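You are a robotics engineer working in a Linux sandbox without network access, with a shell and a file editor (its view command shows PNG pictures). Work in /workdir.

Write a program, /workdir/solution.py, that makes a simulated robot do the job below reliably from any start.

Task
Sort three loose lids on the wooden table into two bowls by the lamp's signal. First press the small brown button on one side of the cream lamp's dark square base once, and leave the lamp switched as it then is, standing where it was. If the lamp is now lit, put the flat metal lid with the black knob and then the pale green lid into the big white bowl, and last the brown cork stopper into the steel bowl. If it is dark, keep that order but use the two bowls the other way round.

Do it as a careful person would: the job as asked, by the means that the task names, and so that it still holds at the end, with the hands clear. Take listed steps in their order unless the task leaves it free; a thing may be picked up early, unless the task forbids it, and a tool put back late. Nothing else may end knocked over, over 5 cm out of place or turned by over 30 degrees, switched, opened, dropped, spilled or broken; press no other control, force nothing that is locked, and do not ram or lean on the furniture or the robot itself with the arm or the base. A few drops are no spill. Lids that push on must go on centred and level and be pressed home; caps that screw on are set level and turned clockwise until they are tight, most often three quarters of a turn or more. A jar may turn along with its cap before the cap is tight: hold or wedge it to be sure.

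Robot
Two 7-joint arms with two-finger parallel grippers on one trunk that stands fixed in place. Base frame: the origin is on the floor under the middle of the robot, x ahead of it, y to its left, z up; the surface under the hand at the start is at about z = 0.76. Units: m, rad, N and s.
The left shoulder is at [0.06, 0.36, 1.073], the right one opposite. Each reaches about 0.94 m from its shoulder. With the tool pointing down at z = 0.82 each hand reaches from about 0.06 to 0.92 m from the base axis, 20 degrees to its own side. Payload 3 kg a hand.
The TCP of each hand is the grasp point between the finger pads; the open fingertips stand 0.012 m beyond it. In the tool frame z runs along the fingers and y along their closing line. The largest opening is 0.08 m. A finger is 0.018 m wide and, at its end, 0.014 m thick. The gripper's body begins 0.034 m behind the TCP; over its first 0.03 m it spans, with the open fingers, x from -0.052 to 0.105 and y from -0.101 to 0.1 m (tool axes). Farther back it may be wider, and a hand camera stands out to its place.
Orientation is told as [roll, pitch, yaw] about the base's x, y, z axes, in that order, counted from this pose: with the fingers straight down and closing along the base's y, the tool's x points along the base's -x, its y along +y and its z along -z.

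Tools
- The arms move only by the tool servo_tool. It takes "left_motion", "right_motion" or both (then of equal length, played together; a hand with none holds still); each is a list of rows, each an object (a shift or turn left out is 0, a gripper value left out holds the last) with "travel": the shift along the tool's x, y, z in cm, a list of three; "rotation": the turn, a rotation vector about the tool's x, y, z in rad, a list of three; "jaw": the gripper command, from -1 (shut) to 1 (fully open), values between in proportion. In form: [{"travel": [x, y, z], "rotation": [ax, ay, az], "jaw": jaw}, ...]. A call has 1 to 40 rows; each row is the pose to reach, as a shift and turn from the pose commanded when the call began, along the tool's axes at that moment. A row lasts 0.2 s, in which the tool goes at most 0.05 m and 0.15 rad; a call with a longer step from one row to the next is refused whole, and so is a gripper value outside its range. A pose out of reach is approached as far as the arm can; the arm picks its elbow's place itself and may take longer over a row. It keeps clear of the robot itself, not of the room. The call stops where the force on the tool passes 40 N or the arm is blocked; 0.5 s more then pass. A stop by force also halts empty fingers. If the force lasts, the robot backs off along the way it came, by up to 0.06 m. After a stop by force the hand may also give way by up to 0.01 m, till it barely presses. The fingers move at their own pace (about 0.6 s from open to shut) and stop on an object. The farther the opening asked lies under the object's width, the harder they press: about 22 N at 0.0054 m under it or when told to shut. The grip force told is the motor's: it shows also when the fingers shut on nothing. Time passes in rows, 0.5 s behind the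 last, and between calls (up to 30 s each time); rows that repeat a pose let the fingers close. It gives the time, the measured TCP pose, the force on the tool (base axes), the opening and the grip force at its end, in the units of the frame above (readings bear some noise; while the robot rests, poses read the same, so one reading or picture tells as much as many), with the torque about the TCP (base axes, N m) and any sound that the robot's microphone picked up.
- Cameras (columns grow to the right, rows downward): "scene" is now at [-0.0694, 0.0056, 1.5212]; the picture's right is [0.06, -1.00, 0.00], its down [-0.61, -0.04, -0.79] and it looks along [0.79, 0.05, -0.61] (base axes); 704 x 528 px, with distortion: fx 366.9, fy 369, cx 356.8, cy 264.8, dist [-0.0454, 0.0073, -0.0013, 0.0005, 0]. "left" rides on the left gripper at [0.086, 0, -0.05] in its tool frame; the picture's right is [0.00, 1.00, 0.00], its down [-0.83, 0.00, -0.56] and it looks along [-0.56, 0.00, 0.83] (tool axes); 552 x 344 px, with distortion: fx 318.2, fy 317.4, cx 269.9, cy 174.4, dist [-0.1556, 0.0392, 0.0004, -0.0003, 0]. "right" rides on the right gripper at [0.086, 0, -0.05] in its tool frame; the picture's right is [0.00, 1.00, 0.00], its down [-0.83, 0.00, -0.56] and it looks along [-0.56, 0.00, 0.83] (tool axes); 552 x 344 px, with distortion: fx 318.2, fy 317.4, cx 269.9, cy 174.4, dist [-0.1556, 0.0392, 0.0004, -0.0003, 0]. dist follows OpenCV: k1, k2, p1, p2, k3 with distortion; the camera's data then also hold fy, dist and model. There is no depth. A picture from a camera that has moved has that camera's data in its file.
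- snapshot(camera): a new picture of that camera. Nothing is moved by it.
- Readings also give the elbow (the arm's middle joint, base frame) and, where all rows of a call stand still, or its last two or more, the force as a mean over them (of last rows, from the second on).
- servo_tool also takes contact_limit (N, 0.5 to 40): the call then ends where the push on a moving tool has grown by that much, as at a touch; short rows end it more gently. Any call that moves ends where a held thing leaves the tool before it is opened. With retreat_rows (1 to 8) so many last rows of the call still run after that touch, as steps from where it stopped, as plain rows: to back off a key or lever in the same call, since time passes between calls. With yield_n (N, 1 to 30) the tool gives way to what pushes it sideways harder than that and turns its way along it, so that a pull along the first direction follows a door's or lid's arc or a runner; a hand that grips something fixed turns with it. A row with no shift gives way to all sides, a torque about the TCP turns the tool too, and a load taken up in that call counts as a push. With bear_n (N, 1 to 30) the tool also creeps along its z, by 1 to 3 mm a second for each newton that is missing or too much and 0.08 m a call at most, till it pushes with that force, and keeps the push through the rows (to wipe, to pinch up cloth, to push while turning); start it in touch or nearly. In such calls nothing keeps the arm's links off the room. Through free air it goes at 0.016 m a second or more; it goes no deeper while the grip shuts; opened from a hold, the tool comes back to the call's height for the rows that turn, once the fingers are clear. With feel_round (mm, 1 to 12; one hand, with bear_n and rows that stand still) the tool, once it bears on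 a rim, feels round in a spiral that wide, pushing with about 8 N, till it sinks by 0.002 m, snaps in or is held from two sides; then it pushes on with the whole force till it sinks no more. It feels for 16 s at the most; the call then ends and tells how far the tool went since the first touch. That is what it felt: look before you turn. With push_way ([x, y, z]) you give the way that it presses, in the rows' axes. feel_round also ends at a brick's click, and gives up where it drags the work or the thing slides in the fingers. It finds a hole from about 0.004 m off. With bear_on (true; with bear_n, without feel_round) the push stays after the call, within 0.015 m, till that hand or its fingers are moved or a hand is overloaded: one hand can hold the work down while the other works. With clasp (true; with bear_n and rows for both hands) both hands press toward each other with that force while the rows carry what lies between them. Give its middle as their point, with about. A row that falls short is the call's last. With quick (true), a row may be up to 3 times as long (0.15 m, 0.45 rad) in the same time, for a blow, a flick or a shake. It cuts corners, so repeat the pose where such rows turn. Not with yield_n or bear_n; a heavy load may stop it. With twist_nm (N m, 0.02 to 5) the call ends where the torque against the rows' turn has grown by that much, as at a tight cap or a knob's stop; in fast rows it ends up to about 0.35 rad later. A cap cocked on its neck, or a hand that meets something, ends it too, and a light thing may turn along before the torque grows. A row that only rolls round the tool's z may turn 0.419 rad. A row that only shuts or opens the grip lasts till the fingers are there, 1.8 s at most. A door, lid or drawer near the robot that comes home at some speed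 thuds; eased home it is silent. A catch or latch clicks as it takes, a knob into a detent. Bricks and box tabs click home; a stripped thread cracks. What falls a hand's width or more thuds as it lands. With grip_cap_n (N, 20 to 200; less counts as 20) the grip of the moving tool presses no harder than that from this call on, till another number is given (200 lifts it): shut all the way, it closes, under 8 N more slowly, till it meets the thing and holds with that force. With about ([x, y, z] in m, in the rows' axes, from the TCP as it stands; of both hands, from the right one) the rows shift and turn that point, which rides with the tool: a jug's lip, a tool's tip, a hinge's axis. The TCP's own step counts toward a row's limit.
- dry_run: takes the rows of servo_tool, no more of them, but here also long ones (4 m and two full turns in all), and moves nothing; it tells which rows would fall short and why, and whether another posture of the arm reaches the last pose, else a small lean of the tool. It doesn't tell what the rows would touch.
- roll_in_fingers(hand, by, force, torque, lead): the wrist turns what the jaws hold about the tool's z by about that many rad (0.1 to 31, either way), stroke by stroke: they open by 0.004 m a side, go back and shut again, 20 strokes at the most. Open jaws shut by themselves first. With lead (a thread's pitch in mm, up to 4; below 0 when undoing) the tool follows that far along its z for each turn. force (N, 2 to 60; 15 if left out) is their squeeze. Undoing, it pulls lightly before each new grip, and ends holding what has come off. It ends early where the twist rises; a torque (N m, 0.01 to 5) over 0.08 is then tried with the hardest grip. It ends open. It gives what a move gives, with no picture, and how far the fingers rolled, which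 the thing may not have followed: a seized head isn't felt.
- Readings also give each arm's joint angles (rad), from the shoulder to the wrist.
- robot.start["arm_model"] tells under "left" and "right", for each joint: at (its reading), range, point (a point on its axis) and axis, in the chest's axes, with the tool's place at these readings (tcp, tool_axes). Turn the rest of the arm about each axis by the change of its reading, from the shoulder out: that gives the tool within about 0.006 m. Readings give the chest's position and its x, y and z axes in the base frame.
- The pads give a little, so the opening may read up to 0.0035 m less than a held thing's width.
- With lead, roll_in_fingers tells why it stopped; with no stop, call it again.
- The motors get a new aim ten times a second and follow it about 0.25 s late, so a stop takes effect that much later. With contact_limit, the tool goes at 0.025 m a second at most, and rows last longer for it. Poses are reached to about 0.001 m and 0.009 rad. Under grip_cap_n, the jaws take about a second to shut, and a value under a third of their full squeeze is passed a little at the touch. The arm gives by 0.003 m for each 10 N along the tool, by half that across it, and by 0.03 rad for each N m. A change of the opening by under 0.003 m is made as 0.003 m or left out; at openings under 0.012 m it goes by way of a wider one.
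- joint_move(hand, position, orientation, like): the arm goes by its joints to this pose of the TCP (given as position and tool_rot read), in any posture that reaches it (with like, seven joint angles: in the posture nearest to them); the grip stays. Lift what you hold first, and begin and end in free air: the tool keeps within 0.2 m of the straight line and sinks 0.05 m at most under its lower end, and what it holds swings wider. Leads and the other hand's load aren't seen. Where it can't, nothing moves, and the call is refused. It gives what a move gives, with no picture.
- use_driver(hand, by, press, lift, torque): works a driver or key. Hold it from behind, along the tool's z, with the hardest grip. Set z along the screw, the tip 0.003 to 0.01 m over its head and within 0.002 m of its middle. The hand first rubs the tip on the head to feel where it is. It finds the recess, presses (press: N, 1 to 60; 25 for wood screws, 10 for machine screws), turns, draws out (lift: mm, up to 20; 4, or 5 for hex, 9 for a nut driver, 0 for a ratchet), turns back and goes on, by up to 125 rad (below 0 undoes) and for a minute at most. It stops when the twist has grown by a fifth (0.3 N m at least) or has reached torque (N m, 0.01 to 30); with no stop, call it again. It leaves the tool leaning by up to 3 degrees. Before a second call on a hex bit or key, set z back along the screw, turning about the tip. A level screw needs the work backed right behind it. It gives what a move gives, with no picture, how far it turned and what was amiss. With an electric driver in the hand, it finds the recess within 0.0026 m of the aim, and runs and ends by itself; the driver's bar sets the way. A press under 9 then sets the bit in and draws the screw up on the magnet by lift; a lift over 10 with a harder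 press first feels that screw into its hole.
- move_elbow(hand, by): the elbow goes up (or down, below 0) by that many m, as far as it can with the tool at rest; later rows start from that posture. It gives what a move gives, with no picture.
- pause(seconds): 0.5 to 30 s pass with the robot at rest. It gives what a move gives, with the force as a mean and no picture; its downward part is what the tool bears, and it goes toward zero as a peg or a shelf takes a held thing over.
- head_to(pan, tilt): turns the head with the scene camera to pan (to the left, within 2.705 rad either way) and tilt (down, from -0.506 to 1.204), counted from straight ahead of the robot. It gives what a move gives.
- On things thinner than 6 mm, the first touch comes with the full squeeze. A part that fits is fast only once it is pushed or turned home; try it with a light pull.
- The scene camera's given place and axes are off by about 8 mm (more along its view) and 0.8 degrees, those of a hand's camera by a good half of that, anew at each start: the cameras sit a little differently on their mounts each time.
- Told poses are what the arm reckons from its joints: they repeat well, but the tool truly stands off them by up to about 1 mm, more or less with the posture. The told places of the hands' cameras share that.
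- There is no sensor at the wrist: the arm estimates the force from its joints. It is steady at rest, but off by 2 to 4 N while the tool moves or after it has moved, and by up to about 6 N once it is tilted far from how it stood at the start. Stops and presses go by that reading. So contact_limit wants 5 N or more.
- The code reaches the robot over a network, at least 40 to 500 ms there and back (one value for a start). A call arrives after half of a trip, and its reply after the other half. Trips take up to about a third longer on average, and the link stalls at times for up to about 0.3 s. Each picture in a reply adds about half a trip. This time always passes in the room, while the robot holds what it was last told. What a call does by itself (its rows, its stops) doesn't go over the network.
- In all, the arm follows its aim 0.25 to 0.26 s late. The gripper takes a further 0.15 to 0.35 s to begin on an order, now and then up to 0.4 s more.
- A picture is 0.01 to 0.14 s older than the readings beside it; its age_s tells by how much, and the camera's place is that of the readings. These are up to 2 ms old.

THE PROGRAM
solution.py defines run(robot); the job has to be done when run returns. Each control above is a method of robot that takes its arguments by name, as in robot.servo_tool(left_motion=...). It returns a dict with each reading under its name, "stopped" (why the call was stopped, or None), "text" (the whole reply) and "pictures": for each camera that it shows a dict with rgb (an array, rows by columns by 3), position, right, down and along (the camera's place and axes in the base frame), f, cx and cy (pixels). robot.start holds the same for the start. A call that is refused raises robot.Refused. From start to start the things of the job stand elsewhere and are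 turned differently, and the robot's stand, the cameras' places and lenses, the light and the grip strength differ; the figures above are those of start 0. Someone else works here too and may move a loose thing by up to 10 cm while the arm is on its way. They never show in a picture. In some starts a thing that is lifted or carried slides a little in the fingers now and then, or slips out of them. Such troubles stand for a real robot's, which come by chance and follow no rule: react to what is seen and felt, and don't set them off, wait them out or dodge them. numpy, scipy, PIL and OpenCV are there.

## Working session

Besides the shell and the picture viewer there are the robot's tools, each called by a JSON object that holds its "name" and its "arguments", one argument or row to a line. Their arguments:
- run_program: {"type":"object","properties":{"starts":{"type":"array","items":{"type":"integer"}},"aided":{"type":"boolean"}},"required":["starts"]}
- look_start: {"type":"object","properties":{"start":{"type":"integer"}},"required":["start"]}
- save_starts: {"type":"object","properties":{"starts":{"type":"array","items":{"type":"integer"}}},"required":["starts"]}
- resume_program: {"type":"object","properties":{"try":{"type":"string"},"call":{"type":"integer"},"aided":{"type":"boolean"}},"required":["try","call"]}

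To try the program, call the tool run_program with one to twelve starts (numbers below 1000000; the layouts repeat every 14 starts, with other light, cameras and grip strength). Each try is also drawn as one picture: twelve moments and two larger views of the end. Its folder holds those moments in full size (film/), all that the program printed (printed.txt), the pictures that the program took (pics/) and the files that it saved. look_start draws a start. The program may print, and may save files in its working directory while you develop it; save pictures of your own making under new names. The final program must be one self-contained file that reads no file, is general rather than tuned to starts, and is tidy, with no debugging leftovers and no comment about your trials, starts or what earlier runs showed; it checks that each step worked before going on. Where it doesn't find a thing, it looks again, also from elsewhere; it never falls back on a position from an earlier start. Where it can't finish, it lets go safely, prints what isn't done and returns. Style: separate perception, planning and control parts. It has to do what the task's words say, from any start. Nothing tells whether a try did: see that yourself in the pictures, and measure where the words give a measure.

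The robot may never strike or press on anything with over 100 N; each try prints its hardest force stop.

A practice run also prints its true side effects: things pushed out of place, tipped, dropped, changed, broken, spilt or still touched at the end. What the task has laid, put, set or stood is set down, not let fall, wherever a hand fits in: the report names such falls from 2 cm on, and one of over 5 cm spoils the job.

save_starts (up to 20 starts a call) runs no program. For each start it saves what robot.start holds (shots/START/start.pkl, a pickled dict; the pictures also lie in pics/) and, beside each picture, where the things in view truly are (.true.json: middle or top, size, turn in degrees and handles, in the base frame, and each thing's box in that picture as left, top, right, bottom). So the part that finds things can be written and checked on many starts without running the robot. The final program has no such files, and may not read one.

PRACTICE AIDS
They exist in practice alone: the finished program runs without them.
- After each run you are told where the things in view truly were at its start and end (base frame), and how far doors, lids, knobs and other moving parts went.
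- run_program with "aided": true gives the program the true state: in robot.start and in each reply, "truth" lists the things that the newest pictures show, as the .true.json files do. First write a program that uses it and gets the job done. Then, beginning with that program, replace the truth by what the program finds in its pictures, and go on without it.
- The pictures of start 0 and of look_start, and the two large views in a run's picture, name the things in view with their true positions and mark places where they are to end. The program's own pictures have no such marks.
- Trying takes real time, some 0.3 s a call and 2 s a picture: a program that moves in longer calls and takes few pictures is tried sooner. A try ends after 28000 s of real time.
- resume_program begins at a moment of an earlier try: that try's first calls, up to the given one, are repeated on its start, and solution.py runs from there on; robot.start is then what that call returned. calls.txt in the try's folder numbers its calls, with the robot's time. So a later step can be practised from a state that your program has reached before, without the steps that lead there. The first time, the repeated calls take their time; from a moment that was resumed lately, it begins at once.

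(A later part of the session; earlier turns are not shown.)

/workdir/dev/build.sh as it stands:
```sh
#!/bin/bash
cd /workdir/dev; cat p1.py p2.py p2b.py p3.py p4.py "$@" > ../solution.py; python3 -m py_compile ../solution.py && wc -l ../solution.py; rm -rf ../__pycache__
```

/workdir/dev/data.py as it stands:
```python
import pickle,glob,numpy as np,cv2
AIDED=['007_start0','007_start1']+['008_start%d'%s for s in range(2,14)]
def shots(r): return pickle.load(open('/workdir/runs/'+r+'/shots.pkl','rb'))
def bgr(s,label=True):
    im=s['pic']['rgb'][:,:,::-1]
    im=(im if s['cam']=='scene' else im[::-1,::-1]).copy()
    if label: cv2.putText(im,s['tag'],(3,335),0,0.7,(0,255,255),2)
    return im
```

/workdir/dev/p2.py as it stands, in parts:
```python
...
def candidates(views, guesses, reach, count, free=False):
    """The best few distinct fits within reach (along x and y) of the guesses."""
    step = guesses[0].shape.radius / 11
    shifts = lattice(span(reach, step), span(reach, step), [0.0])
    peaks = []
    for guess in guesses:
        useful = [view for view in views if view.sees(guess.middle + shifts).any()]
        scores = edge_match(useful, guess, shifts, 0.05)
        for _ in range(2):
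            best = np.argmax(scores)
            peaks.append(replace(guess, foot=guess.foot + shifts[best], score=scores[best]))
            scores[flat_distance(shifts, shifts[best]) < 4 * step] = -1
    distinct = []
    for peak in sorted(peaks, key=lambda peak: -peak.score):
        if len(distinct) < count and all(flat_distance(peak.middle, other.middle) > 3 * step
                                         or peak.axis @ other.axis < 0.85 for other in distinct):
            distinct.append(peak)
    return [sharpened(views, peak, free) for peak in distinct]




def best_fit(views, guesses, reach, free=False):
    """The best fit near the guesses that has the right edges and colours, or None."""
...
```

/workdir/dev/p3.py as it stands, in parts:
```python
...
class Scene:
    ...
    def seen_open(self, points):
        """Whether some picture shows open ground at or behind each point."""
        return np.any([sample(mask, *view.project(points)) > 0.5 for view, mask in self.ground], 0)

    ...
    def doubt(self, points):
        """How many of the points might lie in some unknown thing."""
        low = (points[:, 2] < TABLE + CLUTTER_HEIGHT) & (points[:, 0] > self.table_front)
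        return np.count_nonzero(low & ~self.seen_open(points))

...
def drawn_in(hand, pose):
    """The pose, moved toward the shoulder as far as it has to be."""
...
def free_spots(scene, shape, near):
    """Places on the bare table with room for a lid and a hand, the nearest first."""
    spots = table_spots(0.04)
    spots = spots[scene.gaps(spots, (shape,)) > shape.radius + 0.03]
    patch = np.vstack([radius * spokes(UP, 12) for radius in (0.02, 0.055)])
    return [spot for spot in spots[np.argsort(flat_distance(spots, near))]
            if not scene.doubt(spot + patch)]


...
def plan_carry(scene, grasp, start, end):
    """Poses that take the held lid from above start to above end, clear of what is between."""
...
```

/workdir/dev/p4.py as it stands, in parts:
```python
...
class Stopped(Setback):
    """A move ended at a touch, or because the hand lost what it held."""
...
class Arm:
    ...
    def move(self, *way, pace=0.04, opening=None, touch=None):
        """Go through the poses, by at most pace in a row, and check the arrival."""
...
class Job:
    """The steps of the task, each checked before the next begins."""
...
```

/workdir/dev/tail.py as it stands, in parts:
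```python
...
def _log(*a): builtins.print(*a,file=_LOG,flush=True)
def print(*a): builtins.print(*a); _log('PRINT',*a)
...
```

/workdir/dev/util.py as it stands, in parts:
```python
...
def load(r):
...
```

```bash
cd /workdir; ls; ls runs | tail -12; ls runs/$(ls runs | tail -1); cat runs/$(ls runs | tail -1)/log.txt | cut -c1-220
```

```text
dev
pics
runs
shots
show_truth.py
solution.py
start0
011_start25
011_start31
012_start24
013_start24
014_start24
014_start29
014_start32
014_start33
014_start34
014_start35
014_start36
014_start37
calls.txt
film
film.png
log.txt
pics
printed.txt
rec.pkl
solution.py
r t 3.1 calibrate/rest/rest [0.2993, -0.6204, 1.1002] [0.3, -0.7, 0.3] 0.0801 0.0 q [-0.3, -0.7, -0.4, 2.6, -0.3, 1.2, -0.6] 
l t 7.6 calibrate/rest/rest [0.2998, 0.6201, 1.0993] [0.0, 0.7, -0.6] 0.0801 0.0 q [-0.3, -0.7, -0.5, 2.6, -0.3, 1.2, -0.5] 
SNAP 0 right calibrate
SNAP 1 left calibrate
SNAP 2 scene read_lamp
   best_fit find_standing lamp [0.7121, 0.2343, 0.76] tilt 0 score 1.09 cpu 0.3
   is_lit read_lamp False cpu 0.0
r t 14.1 survey/look_from/travel [0.5205, -0.5197, 1.09] [-0.3, 1.4, 0.7] 0.0801 0.1 q [-0.1, -0.2, -0.3, 2.2, -0.1, 1.1, -0.3] 
SNAP 3 right survey/look_from
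r t 16.9 survey/look_from/travel [0.5196, -0.28, 1.09] [0.1, 0.3, 1.5] 0.0801 0.0 q [0.1, -0.3, 0.0, 2.3, 0.0, 1.1, 0.2] 
SNAP 4 right survey/look_from
r t 20.3 survey/look_from/travel [0.5196, -0.0402, 1.0899] [0.5, 0.0, 1.4] 0.0801 0.1 q [0.3, 0.0, 0.3, 2.0, -0.0, 1.1, 0.6] 
SNAP 5 right survey/look_from
r t 25.6 survey/look_from/arm_alone/rest/rest [0.2995, -0.62, 1.1003] [-0.2, 0.5, 0.6] 0.0801 0.0 q [-0.2, -0.8, -0.5, 2.6, -0.4, 1.3, -0.5] 
l t 29.9 survey/look_from/travel [0.5201, 0.1803, 1.0902] [0.0, 0.8, 0.9] 0.0801 0.1 q [0.2, -0.2, 0.2, 2.2, 0.0, 1.1, 0.3] 
SNAP 6 left survey/look_from
   best_fit find_standing white bowl [0.7196, 0.0204, 0.76] tilt 0 score 1.05 cpu 1.1
   best_fit find_standing steel bowl [0.8699, -0.3485, 0.76] tilt 0 score 0.85 cpu 0.5
   best_fit find_standing metal lid [0.5549, -0.0975, 0.76] tilt 0 score 1.10 cpu 0.7
   best_fit find_standing green lid [0.6791, -0.2423, 0.76] tilt 0 score 1.06 cpu 0.6
   best_fit find_standing cork stopper [0.6298, -0.439, 0.76] tilt 0 score 0.76 cpu 1.8
l t 37.2 switch_lamp/locate_button/look_from/travel [0.4865, 0.2778, 1.0899] [0.3, -0.2, 0.9] 0.0801 0.0 q [0.1, -0.4, 0.1, 2.4, 0.0, 1.1, -0.0] 
SNAP 7 left switch_lamp/locate_button/look_from
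   find_base note_base Base(foot=array([0.71579378, 0.22951543, 0.76      ]), heading=np.float64(-0.0019667574160290367)) cpu 0.3
l t 41.5 switch_lamp/locate_button/look_from/travel [0.5254, 0.2301, 0.8819] [-0.3, 0.3, -0.2] 0.0801 0.1 q [-0.3, 0.2, 0.4, 2.5, -1.4, 0.1, 1.5] 
SNAP 8 left switch_lamp/locate_button/look_from
   find_base note_base Base(foot=array([0.72000889, 0.22994922, 0.76      ]), heading=np.float64(0.008427545384166058)) cpu 0.1
   find_button locate_button [0.6403 0.1893 0.7815] cpu 0.0
   plan_press press at [0.6179, 0.1392, 0.7866] yaw -9 lean 33 cpu 0.0
l t 44.7 switch_lamp/press [0.5677, 0.1391, 0.8213] [0.1, 0.8, 0.8] 0.0801 0.1 q [-0.2, 0.5, 0.5, 2.2, -2.1, 0.3, 2.0] 
SNAP 9 left switch_lamp/press
   find_button press [0.6403 0.1893 0.781 ] cpu 0.0
l t 48.5 switch_lamp/press [0.6143, 0.1392, 0.7908] [-1.7, 0.8, -0.1] 0.0801 0.1 q [-0.2, 0.7, 0.5, 2.1, -2.1, 0.3, 1.9] 
   HEARD click
l t 51.6 switch_lamp/press [0.614, 0.1396, 0.7908] [0.1, 0.7, -0.2] 0.0801 0.1 q [-0.2, 0.7, 0.5, 2.1, -2.0, 0.3, 1.9] 
l t 54.2 switch_lamp/press [0.548, 0.1377, 0.8865] [0.0, 0.5, 0.5] 0.0801 0.0 q [-0.3, 0.3, 0.6, 2.4, -1.8, 0.2, 1.8] 
l t 56.1 switch_lamp/read_lamp/rest/rest/rise [0.5486, 0.1381, 1.0] [0.0, 0.2, 0.1] 0.0801 0.1 q [-0.3, -0.1, 0.7, 2.5, -0.6, 0.1, 0.8] 
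l t 60.8 switch_lamp/read_lamp/rest/rest [0.2993, 0.6202, 1.0996] [-0.5, -0.1, -1.6] 0.0801 0.1 q [-0.4, -0.7, -0.4, 2.6, -0.3, 1.2, -0.6] 
SNAP 10 scene switch_lamp/read_lamp
   best_fit find_standing lamp [0.7124, 0.2347, 0.76] tilt 0 score 1.14 cpu 0.3
   is_lit read_lamp True cpu 0.0
PRINT The lamp is now lit.
l t 67.5 locate/looks_at/look_from/travel [0.6827, 0.0376, 1.0887] [-0.4, 0.4, -1.2] 0.0801 0.0 q [0.3, 0.5, 0.3, 1.3, -0.1, 1.3, 0.1] 
SNAP 11 left locate/looks_at/look_from
   best_fit update green lid [0.6792, -0.245, 0.76] tilt 0 score 1.00 cpu 0.1
   tracked update white bowl [0.7195, 0.0189, 0.76] tilt 0 score 1.24 cpu 0.0
l t 70.4 locate/looks_at/look_from/travel [0.5251, -0.0695, 1.0912] [-0.8, -0.3, -0.7] 0.0801 0.0 q [0.4, 0.3, 0.4, 1.7, -0.1, 1.2, 0.1] 
SNAP 12 left locate/looks_at/look_from
   tracked update white bowl [0.7188, 0.0188, 0.76] tilt 0 score 1.17 cpu 0.1
   tracked update steel bowl [0.8707, -0.3512, 0.76] tilt 0 score 1.00 cpu 0.1
   best_fit update green lid [0.6789, -0.2443, 0.76] tilt 0 score 1.01 cpu 0.0
   best_fit update metal lid [0.5545, -0.0989, 0.76] tilt 0 score 1.23 cpu 0.0
   plan_transfer put_into right at [0.5545, -0.0989, 0.7815] yaw 28 lean 0 | None cpu 0.6
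l t 77.0 pick_up/arm_alone/rest/rest [0.3011, 0.6205, 1.0968] [0.5, 0.1, -0.2] 0.0801 0.0 q [-0.3, -0.7, -0.4, 2.6, -0.3, 1.2, -0.6] 
r t 81.7 pick_up/travel [0.5549, -0.0992, 0.9996] [-0.1, -0.2, 1.6] 0.0801 0.1 q [0.4, 0.1, 0.1, 2.1, -0.0, 0.9, 0.0] 
r t 84.0 pick_up [0.5542, -0.099, 0.8718] [0.3, -0.1, 0.9] 0.0353 0.0 q [0.4, 0.3, 0.1, 2.2, -0.0, 0.6, 0.0] 
SNAP 13 right pick_up
   tracked pick_up metal lid [0.5559, -0.0969, 0.76] tilt 0 score 1.22 cpu 0.1
r t 86.1 pick_up [0.5562, -0.0968, 0.8011] [0.5, 0.1, 0.8] 0.0353 0.0 q [0.4, 0.5, 0.1, 2.2, -0.0, 0.5, 0.0] 
SNAP 14 right pick_up
   tracked pick_up metal lid [0.556, -0.0972, 0.76] tilt 0 score 1.24 cpu 0.1
r t 88.6 pick_up [0.5559, -0.0973, 0.7821] [0.9, 0.8, 2.8] 0.0353 0.0 q [0.4, 0.5, 0.0, 2.2, -0.1, 0.4, 0.0] 
r t 90.4 pick_up/set_opening [0.5559, -0.0974, 0.7821] [1.0, 0.9, 3.0] 0.0123 35.8 q [0.4, 0.5, 0.0, 2.2, -0.1, 0.4, 0.0] 
   plan_release set_in 2.3097 | at [0.7195, 0.0189, 0.7995] yaw 30 lean 0 cpu 0.0
   plan_carry carry [0.07, 0.07, 0.12, 0.13, 0.13, 0.13, 0.13, 0.13, 0.13, 0.13] cpu 0.0
r t 94.1 set_in/carry [0.7203, 0.0192, 0.8861] [-0.7, -0.1, 1.2] 0.0123 36.1 q [0.5, 0.9, 0.1, 1.2, -0.1, 1.1, 0.0] 
SNAP 15 right set_in
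   tracked set_in white bowl [0.7203, 0.0214, 0.76] tilt 0 score 1.18 cpu 0.1
r t 95.6 set_in/lower [0.7198, 0.0211, 0.8858] [0.3, -0.4, 1.5] 0.0123 36.0 q [0.5, 0.9, 0.1, 1.2, -0.1, 1.1, 0.0] 
r t 99.5 set_in/lower [0.721, 0.0214, 0.8113] [1.3, 0.5, 1.2] 0.0123 36.0 q [0.5, 1.0, 0.1, 1.2, -0.1, 1.0, 0.0] 
r t 102.1 set_in/lower [0.7203, 0.0217, 0.7997] [-0.1, 0.2, 0.6] 0.0123 36.1 q [0.5, 1.0, 0.1, 1.2, -0.1, 0.9, 0.0] 
r t 103.8 set_in/lower/let_go/set_opening [0.7204, 0.0217, 0.7998] [-0.3, 0.1, 1.0] 0.0274 0.1 q [0.5, 1.0, 0.1, 1.2, -0.1, 0.9, 0.0] 
r t 105.5 set_in/lower/let_go [0.7202, 0.0217, 0.8299] [0.0, 0.6, -0.2] 0.0274 0.0 q [0.5, 1.0, 0.1, 1.2, -0.1, 1.0, 0.0] 
r t 107.8 set_in/lower/let_go/rise [0.7201, 0.0215, 0.9997] [-0.6, 1.9, 0.9] 0.0274 0.1 q [0.5, 0.8, 0.1, 1.1, -0.1, 1.3, 0.0] 
r t 110.2 locate/looks_at/look_from/travel [0.6869, 0.0022, 1.0904] [0.6, 0.2, 2.1] 0.0801 0.0 q [0.5, 0.6, 0.1, 1.2, -0.0, 1.4, 0.0] 
SNAP 16 right locate/looks_at/look_from
   tracked update white bowl [0.7188, 0.0215, 0.76] tilt 0 score 1.30 cpu 0.1
   best_fit find_in_bowl metal lid [0.7159, 0.0188, 0.7811] tilt 5 score 0.94 cpu 0.3
PRINT The metal lid is in the white bowl.
r t 113.9 locate/looks_at/look_from/travel [0.6377, -0.2496, 1.0912] [0.1, 0.0, 0.6] 0.0801 0.1 q [0.2, 0.1, -0.1, 1.9, 0.0, 1.2, 0.0] 
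SNAP 17 right locate/looks_at/look_from
   tracked update white bowl [0.7196, 0.0211, 0.76] tilt 0 score 1.15 cpu 0.1
   tracked update steel bowl [0.8701, -0.3488, 0.76] tilt 0 score 1.07 cpu 0.1
   best_fit find_in_bowl metal lid [0.7197, 0.0179, 0.767] tilt 16 score 0.79 cpu 0.3
   best_fit update green lid [0.6792, -0.2423, 0.76] tilt 0 score 1.22 cpu 0.0
   plan_transfer put_into right at [0.6792, -0.2423, 0.7915] yaw 23 lean 0 | None cpu 0.5
r t 117.5 pick_up/travel [0.679, -0.2426, 0.999] [-0.1, 0.6, 1.2] 0.0801 0.1 q [0.2, 0.3, -0.0, 1.8, 0.0, 1.0, -0.2] 
r t 119.7 pick_up [0.6797, -0.2414, 0.8819] [-0.2, -0.5, 1.0] 0.0389 0.0 q [0.2, 0.5, -0.1, 1.9, 0.0, 0.7, -0.2] 
SNAP 18 right pick_up
   tracked pick_up green lid [0.6799, -0.2417, 0.76] tilt 0 score 1.28 cpu 0.1
r t 121.7 pick_up [0.6798, -0.2423, 0.8117] [0.0, 0.4, 0.9] 0.0389 0.0 q [0.2, 0.6, -0.0, 1.9, 0.0, 0.6, -0.2] 
SNAP 19 right pick_up
   tracked pick_up green lid [0.6796, -0.2422, 0.76] tilt 0 score 1.08 cpu 0.1
r t 124.4 pick_up [0.6798, -0.2423, 0.7917] [-0.4, 0.8, 1.5] 0.0389 0.0 q [0.2, 0.7, -0.0, 1.9, 0.0, 0.6, -0.2] 
r t 125.9 pick_up/set_opening [0.6797, -0.2418, 0.7917] [0.5, 0.7, 1.9] 0.0162 36.0 q [0.2, 0.7, -0.0, 1.9, 0.0, 0.6, -0.2] 
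   plan_release set_in 0.0063 | at [0.7203, 0.0214, 0.8135] yaw 30 lean 0 cpu 0.0
   plan_carry carry [0.1, 0.1, 0.1, 0.1, 0.1, 0.16, 0.16, 0.16, 0.16, 0.16, 0.16, 0.16] cpu 0.1
r t 130.1 set_in/carry [0.7192, 0.0207, 0.916] [-0.4, 0.8, 0.9] 0.0162 36.5 q [0.5, 0.9, 0.0, 1.2, -0.0, 1.1, 0.0] 
SNAP 20 right set_in
   tracked set_in white bowl [0.7196, 0.0218, 0.76] tilt 0 score 1.07 cpu 0.1
r t 131.6 set_in/lower [0.7201, 0.0226, 0.9165] [0.6, -0.5, 0.0] 0.0162 35.5 q [0.5, 0.9, 0.0, 1.2, -0.0, 1.1, 0.0] 
r t 136.3 set_in/lower [0.7197, 0.0218, 0.8253] [-0.4, 1.3, 0.6] 0.0162 36.2 q [0.5, 1.0, 0.0, 1.2, -0.0, 1.0, 0.0] 
r t 138.8 set_in/lower [0.7194, 0.0216, 0.8134] [-0.5, 0.1, 2.4] 0.0162 35.8 q [0.5, 1.0, 0.0, 1.2, -0.0, 1.0, 0.0] 
r t 140.3 set_in/lower/let_go/set_opening [0.7194, 0.0216, 0.8134] [-0.5, 0.5, 2.6] 0.0314 0.0 q [0.5, 1.0, 0.0, 1.2, -0.0, 1.0, 0.0] 
r t 142.1 set_in/lower/let_go [0.7192, 0.0214, 0.843] [0.3, 0.4, 0.0] 0.0314 0.1 q [0.5, 1.0, 0.0, 1.2, -0.0, 1.0, 0.0] 
r t 144.4 set_in/lower/let_go/rise [0.7193, 0.0219, 1.0001] [0.1, 0.5, 0.7] 0.0314 0.1 q [0.5, 0.8, 0.1, 1.1, -0.0, 1.3, 0.0] 
r t 146.7 locate/looks_at/look_from/travel [0.6848, 0.0014, 1.0903] [0.1, 0.6, 0.8] 0.0801 0.1 q [0.5, 0.6, 0.1, 1.2, -0.0, 1.4, 0.0] 
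SNAP 21 right locate/looks_at/look_from
   tracked update white bowl [0.7192, 0.022, 0.76] tilt 0 score 1.21 cpu 0.1
   best_fit find_in_bowl None cpu 0.4
   best_fit update None cpu 0.0
   best_fit find_in_bowl green lid [0.7185, 0.0227, 0.7809] tilt 1 score 1.20 cpu 0.3
PRINT The green lid is in the white bowl.
r t 151.6 locate/looks_at/look_from/travel [0.8082, -0.3497, 1.0914] [-0.5, 0.2, 0.3] 0.0801 0.0 q [0.1, 0.7, -0.1, 1.0, 0.1, 1.5, -0.0] 
SNAP 22 right locate/looks_at/look_from
   tracked update steel bowl [0.8709, -0.3483, 0.76] tilt 0 score 1.13 cpu 0.1
r t 154.5 locate/looks_at/look_from/travel [0.5906, -0.4335, 1.0902] [0.4, 1.0, 0.8] 0.0801 0.1 q [0.1, -0.1, -0.2, 2.1, -0.0, 1.1, 0.0] 
SNAP 23 right locate/looks_at/look_from
   tracked update steel bowl [0.8714, -0.3488, 0.76] tilt 0 score 1.02 cpu 0.1
   best_fit update cork stopper [0.63, -0.4389, 0.76] tilt 0 score 0.89 cpu 0.1
   plan_transfer put_into right at [0.63, -0.4389, 0.8091] yaw -8 lean 8 | None cpu 0.3
r t 157.5 pick_up/travel [0.6302, -0.4393, 0.9993] [-0.6, -0.4, 1.2] 0.0801 0.0 q [0.1, 0.1, -0.2, 2.2, 0.0, 0.7, -0.0] 
r t 159.7 pick_up [0.6307, -0.4388, 0.8996] [-0.4, 1.2, -0.3] 0.0479 0.0 q [0.1, 0.3, -0.2, 2.2, 0.1, 0.5, -0.1] 
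SNAP 24 right pick_up
   tracked pick_up cork stopper [0.6305, -0.4393, 0.76] tilt 0 score 0.96 cpu 0.1
r t 161.8 pick_up [0.6296, -0.4399, 0.8291] [-0.9, -0.4, 2.0] 0.0479 0.0 q [0.0, 0.4, -0.2, 2.2, 0.2, 0.4, -0.1] 
SNAP 25 right pick_up
   tracked pick_up cork stopper [0.6301, -0.4392, 0.76] tilt 0 score 0.96 cpu 0.2
r t 164.6 pick_up [0.6307, -0.4387, 0.8092] [0.7, -0.4, 1.6] 0.0479 0.0 q [0.0, 0.5, -0.1, 2.2, 0.2, 0.3, -0.1] 
r t 166.1 pick_up/set_opening [0.6306, -0.4387, 0.8092] [0.6, -0.3, 1.9] 0.0263 36.5 q [0.0, 0.5, -0.1, 2.2, 0.2, 0.3, -0.1] 
   plan_release set_in 0.6916 | at [0.8709, -0.3483, 0.8131] yaw 1 lean 8 cpu 0.0
   plan_carry carry [0.09, 0.09, 0.09, 0.09, 0.09, 0.09, 0.11, 0.13, 0.13, 0.15, 0.15, 0.15] cpu 0.0
r t 170.2 set_in/carry [0.8704, -0.3484, 0.9137] [-0.5, 0.9, 1.4] 0.0263 35.8 q [0.1, 1.0, -0.1, 1.0, 0.1, 1.0, -0.0] 
SNAP 26 right set_in
   tracked set_in steel bowl [0.8716, -0.3491, 0.76] tilt 0 score 1.14 cpu 0.1
r t 171.7 set_in/lower [0.8719, -0.3486, 0.9152] [0.4, 0.4, 1.0] 0.0263 36.0 q [0.1, 1.0, -0.1, 1.0, 0.1, 1.0, -0.0] 
r t 176.5 set_in/lower [0.8718, -0.349, 0.824] [0.0, 1.0, 0.7] 0.0263 36.4 q [0.1, 1.1, -0.1, 0.9, 0.1, 0.9, -0.0] 
r t 179.0 set_in/lower [0.8715, -0.3497, 0.813] [-0.1, 1.2, 0.9] 0.0263 35.9 q [0.1, 1.2, -0.1, 0.9, 0.1, 0.9, -0.0] 
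r t 180.3 set_in/lower/let_go/set_opening [0.8715, -0.3497, 0.8132] [-0.4, 1.3, 0.9] 0.0403 0.1 q [0.1, 1.2, -0.1, 0.9, 0.1, 0.9, -0.0] 
r t 182.0 set_in/lower/let_go [0.8714, -0.3494, 0.8431] [-1.1, 0.4, 1.5] 0.0403 0.0 q [0.1, 1.1, -0.1, 1.0, 0.1, 0.9, -0.0] 
r t 184.3 set_in/lower/let_go/rise [0.8706, -0.3493, 1.0003] [-0.9, 0.0, 1.2] 0.0403 0.0 q [0.1, 0.9, -0.1, 0.9, 0.1, 1.2, -0.0] 
r t 186.7 locate/looks_at/look_from/travel [0.8066, -0.3496, 1.0901] [-0.1, -0.2, 1.2] 0.0801 0.0 q [0.1, 0.7, -0.1, 1.0, 0.1, 1.4, -0.0] 
SNAP 27 right locate/looks_at/look_from
   tracked update steel bowl [0.8713, -0.3484, 0.76] tilt 0 score 1.08 cpu 0.1
   best_fit find_in_bowl cork stopper [0.8744, -0.3502, 0.7598] tilt 3 score 1.13 cpu 0.9
PRINT The cork stopper is in the steel bowl.
r t 192.3 withdraw/rest/rest [0.2992, -0.62, 1.0993] [-0.1, 1.1, 1.1] 0.0801 0.0 q [-0.3, -0.7, -0.5, 2.6, -0.3, 1.2, -0.5] 
PRINT The job is done.
```

View /workdir/start0/pics/000_scene.png

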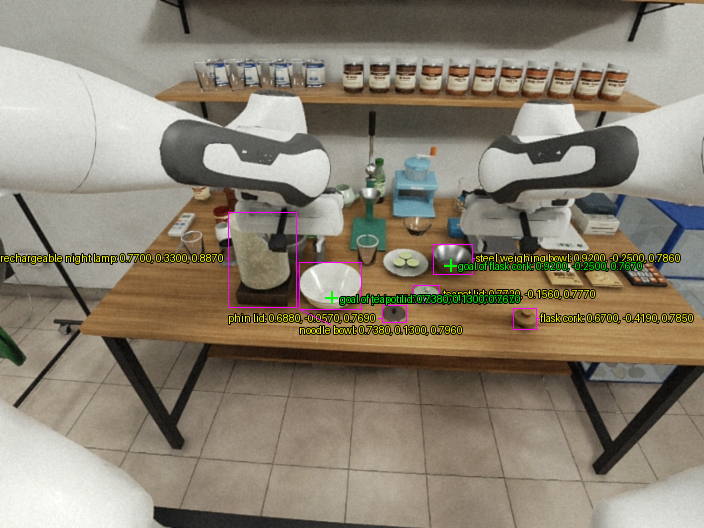

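```bash
cd /workdir; ls shots | wc -l; ls shots | tr '\n' ' '; cat dev/util.py; cat dev/t7.py; cat dev/t8.py; grep -il -E "slid|slip" runs/*/printed.txt runs/*/log.txt runs/*/calls.txt 2>/dev/null
```

```text
20
0 1 10 11 12 13 14 15 16 17 18 19 2 3 4 5 6 7 8 9 from data import *
import os
exec(open('/workdir/dev/p1.py').read()+open('/workdir/dev/p2.py').read()+open('/workdir/dev/p2b.py').read()+open('/workdir/dev/p3.py').read())
NAME={'phin lid':METAL_LID,'teapot lid':GREEN_LID,'flask cork':CORK,'noodle bowl':WHITE_BOWL,'steel weighing bowl':STEEL_BOWL,'rechargeable night lamp':SHADE}
class RP:
    def __init__(s,rd,h): s.at=np.array(rd[h+'_position']); s.axes=Rotation.from_euler('xyz',rd[h+'_tool_rot']).as_matrix()@FINGERS_DOWN
def load(r):
    S=shots(r); st=pickle.load(open('/workdir/shots/%s/start.pkl'%r.split('start')[1],'rb')); C={}
    for h in SIDE:
        C[h]=HandCamera(st['pictures'][h],RP(st,h)); f=f'/tmp/cal_{r}_{h}.npy'
        if os.path.exists(f): C[h].mount=np.load(f)
        else:
            assert C[h].calibrate([st['pictures'][h]]+[s['pic'] for s in S if s['cam']==h and s['tag']=='park'],0.08); np.save(f,C[h].mount)
    for s in S:
        s['view']=(lambda s=s:View(s['pic']) if s['cam']=='scene' else C[s['cam']].view(s['pic'],s['read'][s['cam']+'_gripper_width']))
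    return S,C,st
def true(s,n):
    if n not in s['all']: return Thing(SHADE,np.array(s['all']['night lamp button']['centre'])*[1,1,0]+[.078,.04,.76])
    o=s['all'][n]; return Thing(NAME[n],np.r_[o['centre'][:2],o['foot_top_z'][0]])
def draw(v,things,cols=((0,255,0),(0,0,255),(255,0,0),(255,255,0))):
    L,W,G=cv2.split(v.image); g=L+G/2; im=np.uint8(np.clip(np.exp(cv2.merge([g-G-W/2,g,g-G+W/2]))-8,0,255)*(0.5+0.5*v.clear[...,None]))
    for t,c in zip(things,itertools.cycle(cols)):
        if t is None: continue
        for u in np.transpose(v.project(t.foot+outline(t,v.position)[0])): cv2.circle(im,tuple(np.int32(np.clip(u,-1e4,1e4)*8)),8,c,-1,cv2.LINE_AA,3)
    return im[::-1,::-1].copy()
from util import *
from mont import mont
import multiprocessing as mp
np.set_printoptions(precision=2,suppress=True,linewidth=200)
cv2.setNumThreads(1)
def one(r):
    S,C,st=load(r); out=[]
    for s in S:
        if s['cam']=='scene' or s['tag'].split()[0] not in('over','high','check','lost','park'): continue
        v=s['view']()
        for n,sh in NAME.items():
            if sh is SHADE or n not in s['all']: continue
            th=true(s,n); vis=v.sees(th.hull).mean()
            tiles = lattice(*(np.arange(low + 0.1, high, 0.2) for low, high in WORK_AREA), [TABLE])
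            cs=[c for c in candidates([v],[Thing(sh,f) for f in tiles],0.1,8)]
            t=[c for c in cs if flat_distance(c.foot,th.foot)<0.025]
            if vis>0.9 and th.foot[2]<0.762 and s['tag']!='park':
                c=max(t,key=lambda c:c.score,default=None); out.append((n,'T',c.score if c else 0,bool(c and colour_fits([v],c)),r,s['tag'],th.foot[:2]))
            for c in cs:
                if flat_distance(c.foot,th.foot)>=0.025 and colour_fits([v],c): out.append((n,'F',c.score,True,r,s['tag'],c.foot[:2]))
        if s['tag'].startswith('check'):
            n=s['tag'][6:]; bn='steel weighing bowl' if 'cork' in n else 'noodle bowl'
            for m in list(NAME)[:3]:
                c=find_in_bowl([v],NAME[m],true(s,bn))
                if (c is not None)!=(m==n): out.append((m,'B',c.score if c else 0,m==n,r,s['tag'],0))
    ss=[s for s in S if s['cam']=='left' and s['tag'] in('over','lamp1','lamp2')]; V=[s['view']() for s in ss]
    th=true(ss[-1],'rechargeable night lamp'); bt=np.array(ss[-1]['all']['night lamp button']['handles'][0])
    b1=find_base(V[0],th.foot+[.03,-.02,0],0.07); b=find_base(V[1],b1.foot,0.012); n=min(b.normals,key=lambda n:n[0])
    return out,np.r_[(b1.foot-th.foot)[:2],find_button(V[1],b,n)-bt,find_button(V[2],b,n)-bt]*1e3
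res=mp.Pool(2).map(one,AIDED); out=sum([r[0] for r in res],[]); B=np.array([r[1] for r in res]); print(B.min(0),B.mean(0),B.max(0),sep='\n')
for n in NAME:
    T=sorted([o for o in out if o[:2]==(n,'T')],key=lambda o:o[2]*o[3]); F=sorted([o for o in out if o[:2]==(n,'F')],key=lambda o:-o[2])
    print(n,len(T),len(F))
    for o in T[:4]+F[:3]+[o for o in out if o[:2]==(n,'B')]: print('   ',o[1],round(o[2],2),*o[3:])
ims=[]
for r in AIDED[:9:2]+AIDED[9:10]:
    S,C,st=load(r); s=[s for s in S if s['tag']=='over'][0]; v=s['view'](); m=open_ground(v,[true(s,n) for n in list(NAME)[:5]])
    g=np.uint8(np.clip(np.exp(v.image[...,0])-8,0,255)); ims.append(cv2.merge([g,g,np.where(m>0,g,255).astype(np.uint8)]))
mont(ims,'/workdir/pics/z.png',3,0.8,1,flip=False)
from util import *
import time
def show(p): return f'z{(p.at[2]-TABLE)*1e3:.0f} yaw{np.degrees(p.yaw):.0f} lean{np.degrees(p.lean@level(p.yaw)):.0f}'
for r in AIDED:
    S,C,st=load(r); ss=[s for s in S if s['tag']=='over']; s=ss[-1]
    line=r[4:]
    for bowls in (BOWLS,BOWLS[::-1]):
        sc=Scene({sh:true(s,n) for n,sh in NAME.items()}); sc.base=Base(sc.things[SHADE].foot,0)
        sc.ground=[(v,open_ground(v,list(sc.things.values())[:5])) for v in (x['view']() for x in ss)]
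        if bowls==BOWLS:
            p=plan_press(sc,'left',sc.base.foot+[-.08,-.04,.022],-level(0)); line+=' P '+(show(p.touch)+' gap%.0f'%(1e3*sc.gaps(p.off(-.002).place(HAND_BODY)).min()) if p else 'NONE')
        line+='\n    '
        for sh,b in zip(LIDS,(bowls[0],bowls[0],bowls[1])):
            t=time.time(); bowl=sc.things[b]; g,spot=plan_transfer(sc,sc.things[sh],bowl); t=time.time()-t
            seat=sc.seat_in(bowl,sh)
            if not g: line+=' NONE |'
            elif spot is not None: line+=f' RELAY {spot.round(2)} t{t:.0f}|'
            else:
                c,p=plan_release(sc,g,seat,bowl); way=plan_carry(sc,g,g.pose,p)
                line+=f' {g.hand[0]} {show(g.pose)}>{np.degrees(p.yaw):.0f} fall{(p.at[2]-g.over(seat,p.yaw).at[2])*1e3:.0f} gap{1e3*sc.gaps(p.place(HAND_BODY),(sh,b)).min():.0f} h{max(w.at[2] for w in way)-TABLE:.2f}|'
            sc.things[sh]=Thing(sh,seat)
    print(line)
runs/011_start24/log.txt
runs/011_start25/log.txt
runs/011_start31/log.txt
runs/012_start24/log.txt
```

```bash
cd /workdir/dev; python3 - <<'E'
import re
s=open('p3.py').read()
s=s.replace("""            if not scene.doubt(spot + patch)]""","""            if scene.seen_open(spot + patch).all()]""")
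open('p3.py','w').write(s)
s=open('p2.py').read()
s=s.replace("in distinct]\n\n\n\n\ndef best_fit","in distinct]\n\n\ndef best_fit")
open('p2.py','w').write(s)
E
cat > exp_drop.py <<'E'

# ---- experiment: open the fingers once part-way through each lid's first carry
_dropped=set(); _carry=Job.carry
def _xcarry(self,end):
    g=self.grasp; arm=self.senses.arms[g.hand]
    if g.lid.shape in _dropped: return _carry(self,end)
    _dropped.add(g.lid.shape)
    rng=np.random.default_rng(int(abs(g.lid.foot[0])*1e7)%100000)
    way=[drawn_in(arm.hand,p) for p in plan_carry(self.scene,g,arm.pose,end)]
    k=int(rng.integers(1,max(2,len(way)-3)))
    arm.move(*way[:k],pace=0.027)
    _log('DROP at',k,'of',len(way))
    arm.move(*way[k:k+2],pace=0.027,opening=g.width+0.012)
    raise Stopped('test drop')
Job.carry=_xcarry
E
./build.sh tail.py exp_drop.py
```

```text
1460 ../solution.py
```

```bash
cd /workdir; grep -i -h -E "slid|slip" runs/011_start24/log.txt | head -3 | cut -c1-200
```

```text
EXP err [-1.26615146 -1.35159259 -0.5       ] {'name': 'night lamp button', 'centre': [0.642, 0.29, 0.782], 'handles': [[0.64, 0.29, 0.782]], 'moves': 'slides', 'axis': [1.0, 0.0, 0.0], 'now': -0.0, '
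EXP shallow 0.002 0 0.7 1 heard None 0 toggled False [4.87] slid [0. 0. 0.]
EXP shallow 0.002 0.001 0.7 1 heard click 0 toggled True [5.53] slid [0. 0. 0.]
```

{"name": "run_program", "arguments": {
  "starts": [0,2,3,5,8,11],
  "aided": true
}}

```text
start 0: the program ran to its end; ended at 197 s after 78 calls; force stops 0; side effects: phin lid was dropped, not set down; phin lid was let fall 8 cm into its place; picture: runs/015_start0/film.png
truly, at the start (base frame, m): night lamp button middle [0.692, 0.29, 0.782], slid to -0.0 (shut 0.0, open 0.002); phin lid middle [0.688, -0.057, 0.769], turned 82.0 degrees; noodle bowl middle [0.738, 0.13, 0.796], turned -95.0 degrees; teapot lid middle [0.772, -0.156, 0.777], turned -96.0 degrees; flask cork middle [0.67, -0.419, 0.785], turned -96.0 degrees; steel weighing bowl middle [0.92, -0.25, 0.786], turned 3.0 degrees; rechargeable night lamp middle [0.77, 0.33, 0.887], turned -90.0 degrees
truly, at the end (base frame, m): night lamp button middle [0.693, 0.29, 0.782], slid to -0.0 (shut 0.0, open 0.002); phin lid middle [0.692, -0.018, 0.769], turned -153.0 degrees; noodle bowl middle [0.738, 0.13, 0.796], turned -95.0 degrees; teapot lid middle [0.772, -0.156, 0.777], turned -96.0 degrees; flask cork middle [0.67, -0.419, 0.785], turned -96.0 degrees; steel weighing bowl middle [0.92, -0.25, 0.786], turned 3.0 degrees
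truly, parts that move: night lamp button slides from 0 (shut) to 2 (open) mm: -0 at the start, -0 to -0 on the way, -0 at the end; citrus press lever turns from 0 (shut) to 80 (open) degrees: 0 at the start, 0 to 0 on the way, 0 at the end
The lamp is now lit.
Moving the metal lid: test drop.
Giving up: the metal lid was not found again.
Not done: sort the metal lid; sort the green lid; sort the cork stopper.

start 2: the program ran to its end; ended at 231 s after 111 calls; force stops 0; side effects: teapot lid was dropped, not set down; teapot lid was let fall 10 cm into its place; picture: runs/015_start2/film.png
truly, at the start (base frame, m): night lamp button middle [0.642, 0.29, 0.782], slid to -0.0 (shut 0.0, open 0.002); phin lid middle [0.6, -0.104, 0.769], turned -172.0 degrees; noodle bowl middle [0.692, 0.1, 0.796], turned 90.0 degrees; teapot lid middle [0.72, -0.13, 0.777], turned 0.0 degrees; flask cork middle [0.591, -0.435, 0.785], turned 145.0 degrees; steel weighing bowl middle [0.87, -0.25, 0.786], turned 3.0 degrees; rechargeable night lamp middle [0.72, 0.33, 0.887], turned -90.0 degrees; juice glass middle [0.86, 0.03, 0.81], turned 11.0 degrees
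truly, at the end (base frame, m): night lamp button middle [0.644, 0.29, 0.782], slid to -0.0 (shut 0.0, open 0.002); phin lid middle [0.693, 0.1, 0.773], turned -133.0 degrees; noodle bowl middle [0.692, 0.1, 0.796], turned 90.0 degrees; teapot lid middle [0.704, -0.008, 0.801], turned 18.0 degrees; flask cork middle [0.591, -0.435, 0.785], turned 145.0 degrees; steel weighing bowl middle [0.87, -0.25, 0.786], turned 3.0 degrees
truly, parts that move: night lamp button slides from 0 (shut) to 2 (open) mm: -0 at the start, -0 to -0 on the way, -0 at the end; citrus press lever turns from 0 (shut) to 80 (open) degrees: 0 at the start, 0 to 0 on the way, 0 at the end; sealer arm turns from 0 (shut) to 20 (open) degrees: -0 at the start, -0 to -0 on the way, -0 at the end; calculator clear key slides from 0 (shut) to 2 (open) mm: -0 at the start, -0 to -0 on the way, -0 at the end
The lamp is now lit.
Moving the metal lid: test drop.
The metal lid is in the white bowl.
Moving the green lid: test drop.
Giving up: the green lid was not found again.
Not done: sort the green lid; sort the cork stopper.

start 3: the program ran to its end; ended at 331 s after 145 calls; force stops 0; side effects: flask cork was dropped, not set down; flask cork was let fall 13 cm into its place; picture: runs/015_start3/film.png
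truly, at the start (base frame, m): night lamp button middle [0.642, 0.24, 0.782], slid to -0.0 (shut 0.0, open 0.002); phin lid middle [0.613, -0.098, 0.769], turned 37.0 degrees; noodle bowl middle [0.697, 0.065, 0.796], turned 85.0 degrees; teapot lid middle [0.72, -0.18, 0.777], turned 0.0 degrees; flask cork middle [0.717, -0.513, 0.785], turned -57.0 degrees; steel weighing bowl middle [0.87, -0.3, 0.786], turned 3.0 degrees; rechargeable night lamp middle [0.72, 0.28, 0.887], turned -90.0 degrees; stone pestle middle [0.89, 0.142, 0.778], turned 4.0 degrees; juice glass middle [0.86, -0.02, 0.81], turned 11.0 degrees; stone mortar middle [0.9, 0.25, 0.8], turned 0.0 degrees; lime half middle [0.857, -0.127, 0.774], turned -9.0 degrees
truly, at the end (base frame, m): night lamp button middle [0.645, 0.24, 0.782], slid to -0.0 (shut 0.0, open 0.002); phin lid middle [0.697, 0.063, 0.773], turned 62.0 degrees; noodle bowl middle [0.697, 0.065, 0.796], turned 85.0 degrees; teapot lid middle [0.704, 0.076, 0.796], turned 5.0 degrees; flask cork middle [0.81, -0.43, 0.788], turned -40.0 degrees; steel weighing bowl middle [0.87, -0.3, 0.786], turned 3.0 degrees
truly, parts that move: night lamp button slides from 0 (shut) to 2 (open) mm: -0 at the start, -0 to -0 on the way, -0 at the end; citrus press lever turns from 0 (shut) to 80 (open) degrees: 0 at the start, 0 to 0 on the way, 0 at the end; sealer arm turns from 0 (shut) to 20 (open) degrees: -0 at the start, -0 to -0 on the way, -0 at the end; packing scale tare button slides from 0 (shut) to 2 (open) mm: -0 at the start, -0 to -0 on the way, -0 at the end; calculator clear key slides from 0 (shut) to 2 (open) mm: -0 at the start, -0 to -0 on the way, -0 at the end; calculator one key slides from 0 (shut) to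 2 (open) mm: -0 at the start, -0 to -0 on the way, -0 at the end; calculator four key slides from 0 (shut) to 2 (open) mm: -0 at the start, -0 to -0 on the way, -0 at the end
The lamp is now lit.
Moving the metal lid: test drop.
The metal lid is in the white bowl.
Moving the green lid: test drop.
The green lid is in the white bowl.
Moving the cork stopper: test drop.
Giving up: the cork stopper was not found again.
Not done: sort the cork stopper.

start 5: the program ran to its end; ended at 259 s after 116 calls; force stops 0; side effects: flask cork was dropped, not set down; flask cork was let fall 13 cm into its place; picture: runs/015_start5/film.png
truly, at the start (base frame, m): night lamp button middle [0.642, 0.19, 0.782], slid to -0.0 (shut 0.0, open 0.002); phin lid middle [0.568, -0.096, 0.769], turned -81.0 degrees; noodle bowl middle [0.72, 0.02, 0.796], turned 0.0 degrees; teapot lid middle [0.699, -0.234, 0.777], turned -82.0 degrees; flask cork middle [0.815, -0.471, 0.785], turned -105.0 degrees; steel weighing bowl middle [0.87, -0.35, 0.786], turned 3.0 degrees; rechargeable night lamp middle [0.72, 0.23, 0.887], turned -90.0 degrees
truly, at the end (base frame, m): phin lid middle [0.722, 0.02, 0.773], turned -83.0 degrees; noodle bowl middle [0.72, 0.02, 0.796], turned 0.0 degrees; teapot lid middle [0.72, 0.02, 0.799], turned -85.0 degrees; flask cork middle [0.865, -0.346, 0.791], turned 77.0 degrees; steel weighing bowl middle [0.87, -0.351, 0.786], turned 3.0 degrees
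truly, parts that move: night lamp button slides from 0 (shut) to 2 (open) mm: -0 at the start, -0 to -0 on the way, -0 at the end; citrus press lever turns from 0 (shut) to 80 (open) degrees: 0 at the start, 0 to 0 on the way, 0 at the end; sealer arm turns from 0 (shut) to 20 (open) degrees: -0 at the start, -0 to -0 on the way, -0 at the end; packing scale tare button slides from 0 (shut) to 2 (open) mm: -0 at the start, -0 to -0 on the way, -0 at the end; sealer time dial turns from 0 (shut) to 180 (open) degrees: 0 at the start, 0 to 0 on the way, 0 at the end; ice shaver crank turns from 0 (shut) to 360 (open) degrees: -0 at the start, -0 to -0 on the way, -0 at the end
The lamp is now lit.
Moving the metal lid: test drop.
The metal lid is in the white bowl.
Moving the green lid: test drop.
The green lid is in the white bowl.
Moving the cork stopper: test drop.
The cork stopper is in the steel bowl.
The job is done.

start 8: the program ran to its end; ended at 162 s after 77 calls; force stops 0; side effects: phin lid was dropped, not set down; phin lid was let fall 10 cm into its place; picture: runs/015_start8/film.png
truly, at the start (base frame, m): night lamp button middle [0.642, 0.24, 0.782], slid to -0.0 (shut 0.0, open 0.002); phin lid middle [0.582, -0.103, 0.769], turned 67.0 degrees; noodle bowl middle [0.72, 0.07, 0.796], turned 0.0 degrees; teapot lid middle [0.719, -0.149, 0.777], turned -20.0 degrees; flask cork middle [0.745, -0.477, 0.785], turned -135.0 degrees; steel weighing bowl middle [0.87, -0.3, 0.786], turned 3.0 degrees; rechargeable night lamp middle [0.72, 0.28, 0.887], turned -90.0 degrees; juice glass middle [0.86, -0.02, 0.81], turned 11.0 degrees; stone pestle middle [0.89, 0.142, 0.778], turned 4.0 degrees
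truly, at the end (base frame, m): night lamp button middle [0.644, 0.24, 0.782], slid to -0.0 (shut 0.0, open 0.002); phin lid middle [0.617, -0.067, 0.769], turned -118.0 degrees; noodle bowl middle [0.72, 0.07, 0.796], turned 0.0 degrees; teapot lid middle [0.719, -0.149, 0.777], turned -20.0 degrees; flask cork middle [0.745, -0.477, 0.785], turned -135.0 degrees; steel weighing bowl middle [0.87, -0.3, 0.786], turned 3.0 degrees
truly, parts that move: night lamp button slides from 0 (shut) to 2 (open) mm: -0 at the start, -0 to -0 on the way, -0 at the end; citrus press lever turns from 0 (shut) to 80 (open) degrees: 0 at the start, 0 to 0 on the way, 0 at the end; sealer arm turns from 0 (shut) to 20 (open) degrees: -0 at the start, -0 to -0 on the way, -0 at the end
The lamp is now lit.
Moving the metal lid: test drop.
Giving up: the metal lid was not found again.
Not done: sort the metal lid; sort the green lid; sort the cork stopper.

start 11: the program ran to its end; ended at 335 s after 154 calls; force stops 0; side effects: flask cork was dropped, not set down; flask cork was let fall 13 cm into its place; picture: runs/015_start11/film.png
truly, at the start (base frame, m): night lamp button middle [0.642, 0.24, 0.782], slid to -0.0 (shut 0.0, open 0.002); phin lid middle [0.591, -0.146, 0.769], turned 148.0 degrees; noodle bowl middle [0.627, 0.033, 0.796], turned 87.0 degrees; teapot lid middle [0.702, -0.197, 0.777], turned -110.0 degrees; flask cork middle [0.75, -0.502, 0.785], turned -58.0 degrees; steel weighing bowl middle [0.87, -0.3, 0.786], turned 3.0 degrees; rechargeable night lamp middle [0.72, 0.28, 0.887], turned -90.0 degrees
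truly, at the end (base frame, m): night lamp button middle [0.644, 0.24, 0.782], slid to -0.0 (shut 0.0, open 0.002); phin lid middle [0.627, 0.033, 0.773], turned 70.0 degrees; noodle bowl middle [0.627, 0.033, 0.796], turned 87.0 degrees; teapot lid middle [0.627, 0.033, 0.799], turned 97.0 degrees; flask cork middle [0.82, -0.426, 0.788], turned -26.0 degrees; steel weighing bowl middle [0.87, -0.3, 0.786], turned 3.0 degrees
truly, parts that move: night lamp button slides from 0 (shut) to 2 (open) mm: -0 at the start, -0 to -0 on the way, -0 at the end; citrus press lever turns from 0 (shut) to 80 (open) degrees: 0 at the start, 0 to 0 on the way, 0 at the end; sealer arm turns from 0 (shut) to 20 (open) degrees: -0 at the start, -0 to -0 on the way, -0 at the end; packing scale tare button slides from 0 (shut) to 2 (open) mm: -0 at the start, -0 to -0 on the way, -0 at the end; calculator clear key slides from 0 (shut) to 2 (open) mm: -0 at the start, -0 to -0 on the way, -0 at the end; calculator one key slides from 0 (shut) to 2 (open) mm: -0 at the start, -0 to -0 on the way, -0 at the end; sealer time dial turns from 0 (shut) to 180 (open) degrees: 0 at the start, 0 to 0 on the way, 0 at the end
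The lamp is now lit.
Moving the metal lid: test drop.
The metal lid is in the white bowl.
Moving the green lid: test drop.
Moving the green lid: it is no longer where it was.
The green lid is in the white bowl.
Moving the cork stopper: test drop.
Giving up: the cork stopper was not found again.
Not done: sort the cork stopper.
```

```bash
cd /workdir; for s in 0 2 3 5 8 11; do echo == $s; grep -E "TRUE moved|DROP" runs/015_start$s/log.txt | grep -A1 DROP | grep -v "^--" | cut -c1-160; done; python3 - <<'E'
import pickle,sys,numpy as np,cv2
sys.path.insert(0,'dev')
ims=[]
for s,n in ((0,'phin lid'),(8,'phin lid'),(2,'teapot lid'),(3,'flask cork'),(11,'flask cork'),(5,'flask cork')):
    R=pickle.load(open(f'runs/015_start{s}/rec.pkl','rb'))['shots']
    L=[x for x in R if 'looks_at' in x['tag']]
    x=L[-1] if s==5 else L[-2]
    print(s,x['all'][n])
    ims.append(x['pic']['rgb'][::-1,::-1,::-1])
cv2.imwrite('pics/z.png',np.vstack([np.hstack(ims[:3]),np.hstack(ims[3:])]))
E
```

```text
== 0
DROP at 3 of 9
   TRUE moved phin lid [0.7, -0.01, 0.873] -> [0.689, -0.026, 0.776] tilt 149
== 2
DROP at 3 of 13
   TRUE moved phin lid [0.615, -0.07, 0.814] -> [0.621, -0.056, 0.769] tilt 0
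DROP at 5 of 11
   TRUE moved teapot lid [0.709, -0.037, 0.903] -> [0.704, -0.008, 0.801] tilt 73
== 3
DROP at 2 of 9
   TRUE moved phin lid [0.622, -0.078, 0.813] -> [0.629, -0.064, 0.769] tilt 0
DROP at 5 of 11
   TRUE moved teapot lid [0.711, -0.081, 0.902] -> [0.724, -0.067, 0.777] tilt 0
DROP at 6 of 12
   TRUE moved flask cork [0.787, -0.417, 0.918] -> [0.81, -0.43, 0.788] tilt 58
== 5
DROP at 2 of 9
   TRUE moved phin lid [0.587, -0.081, 0.813] -> [0.595, -0.076, 0.769] tilt 0
DROP at 1 of 12
   TRUE moved teapot lid [0.698, -0.234, 0.842] -> [0.702, -0.191, 0.777] tilt 0
DROP at 3 of 7
   TRUE moved flask cork [0.833, -0.43, 0.92] -> [0.859, -0.342, 0.792] tilt 125
== 8
DROP at 6 of 10
   TRUE moved phin lid [0.659, -0.007, 0.874] -> [0.617, -0.067, 0.771] tilt 180
== 11
DROP at 1 of 12
   TRUE moved phin lid [0.59, -0.146, 0.814] -> [0.593, -0.131, 0.769] tilt 0
DROP at 1 of 11
   TRUE moved teapot lid [0.702, -0.196, 0.843] -> [0.691, -0.164, 0.777] tilt 0
DROP at 5 of 11
   TRUE moved flask cork [0.797, -0.42, 0.92] -> [0.82, -0.426, 0.788] tilt 58
0 {'name': 'phin lid', 'centre': [0.692, -0.018, 0.769], 'size': [0.07, 0.07, 0.018], 'yaw': -153.0, 'tilt': 180, 'foot_top_z': [0.76, 0.778]}
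8 {'name': 'phin lid', 'centre': [0.617, -0.067, 0.769], 'size': [0.07, 0.07, 0.018], 'yaw': -118.0, 'tilt': 180, 'foot_top_z': [0.76, 0.778]}
2 {'name': 'teapot lid', 'centre': [0.704, -0.008, 0.801], 'size': [0.078, 0.078, 0.035], 'yaw': 18.0, 'tilt': 73, 'foot_top_z': [0.757, 0.844]}
3 {'name': 'flask cork', 'centre': [0.81, -0.43, 0.788], 'size': [0.06, 0.06, 0.05], 'yaw': -40.0, 'tilt': 58, 'foot_top_z': [0.742, 0.833]}
11 {'name': 'flask cork', 'centre': [0.82, -0.426, 0.788], 'size': [0.06, 0.06, 0.05], 'yaw': -26.0, 'tilt': 58, 'foot_top_z': [0.739, 0.837]}
5 {'name': 'flask cork', 'centre': [0.865, -0.346, 0.791], 'size': [0.06, 0.06, 0.05], 'yaw': 77.0, 'tilt': 129, 'foot_top_z': [0.745, 0.836]}
```

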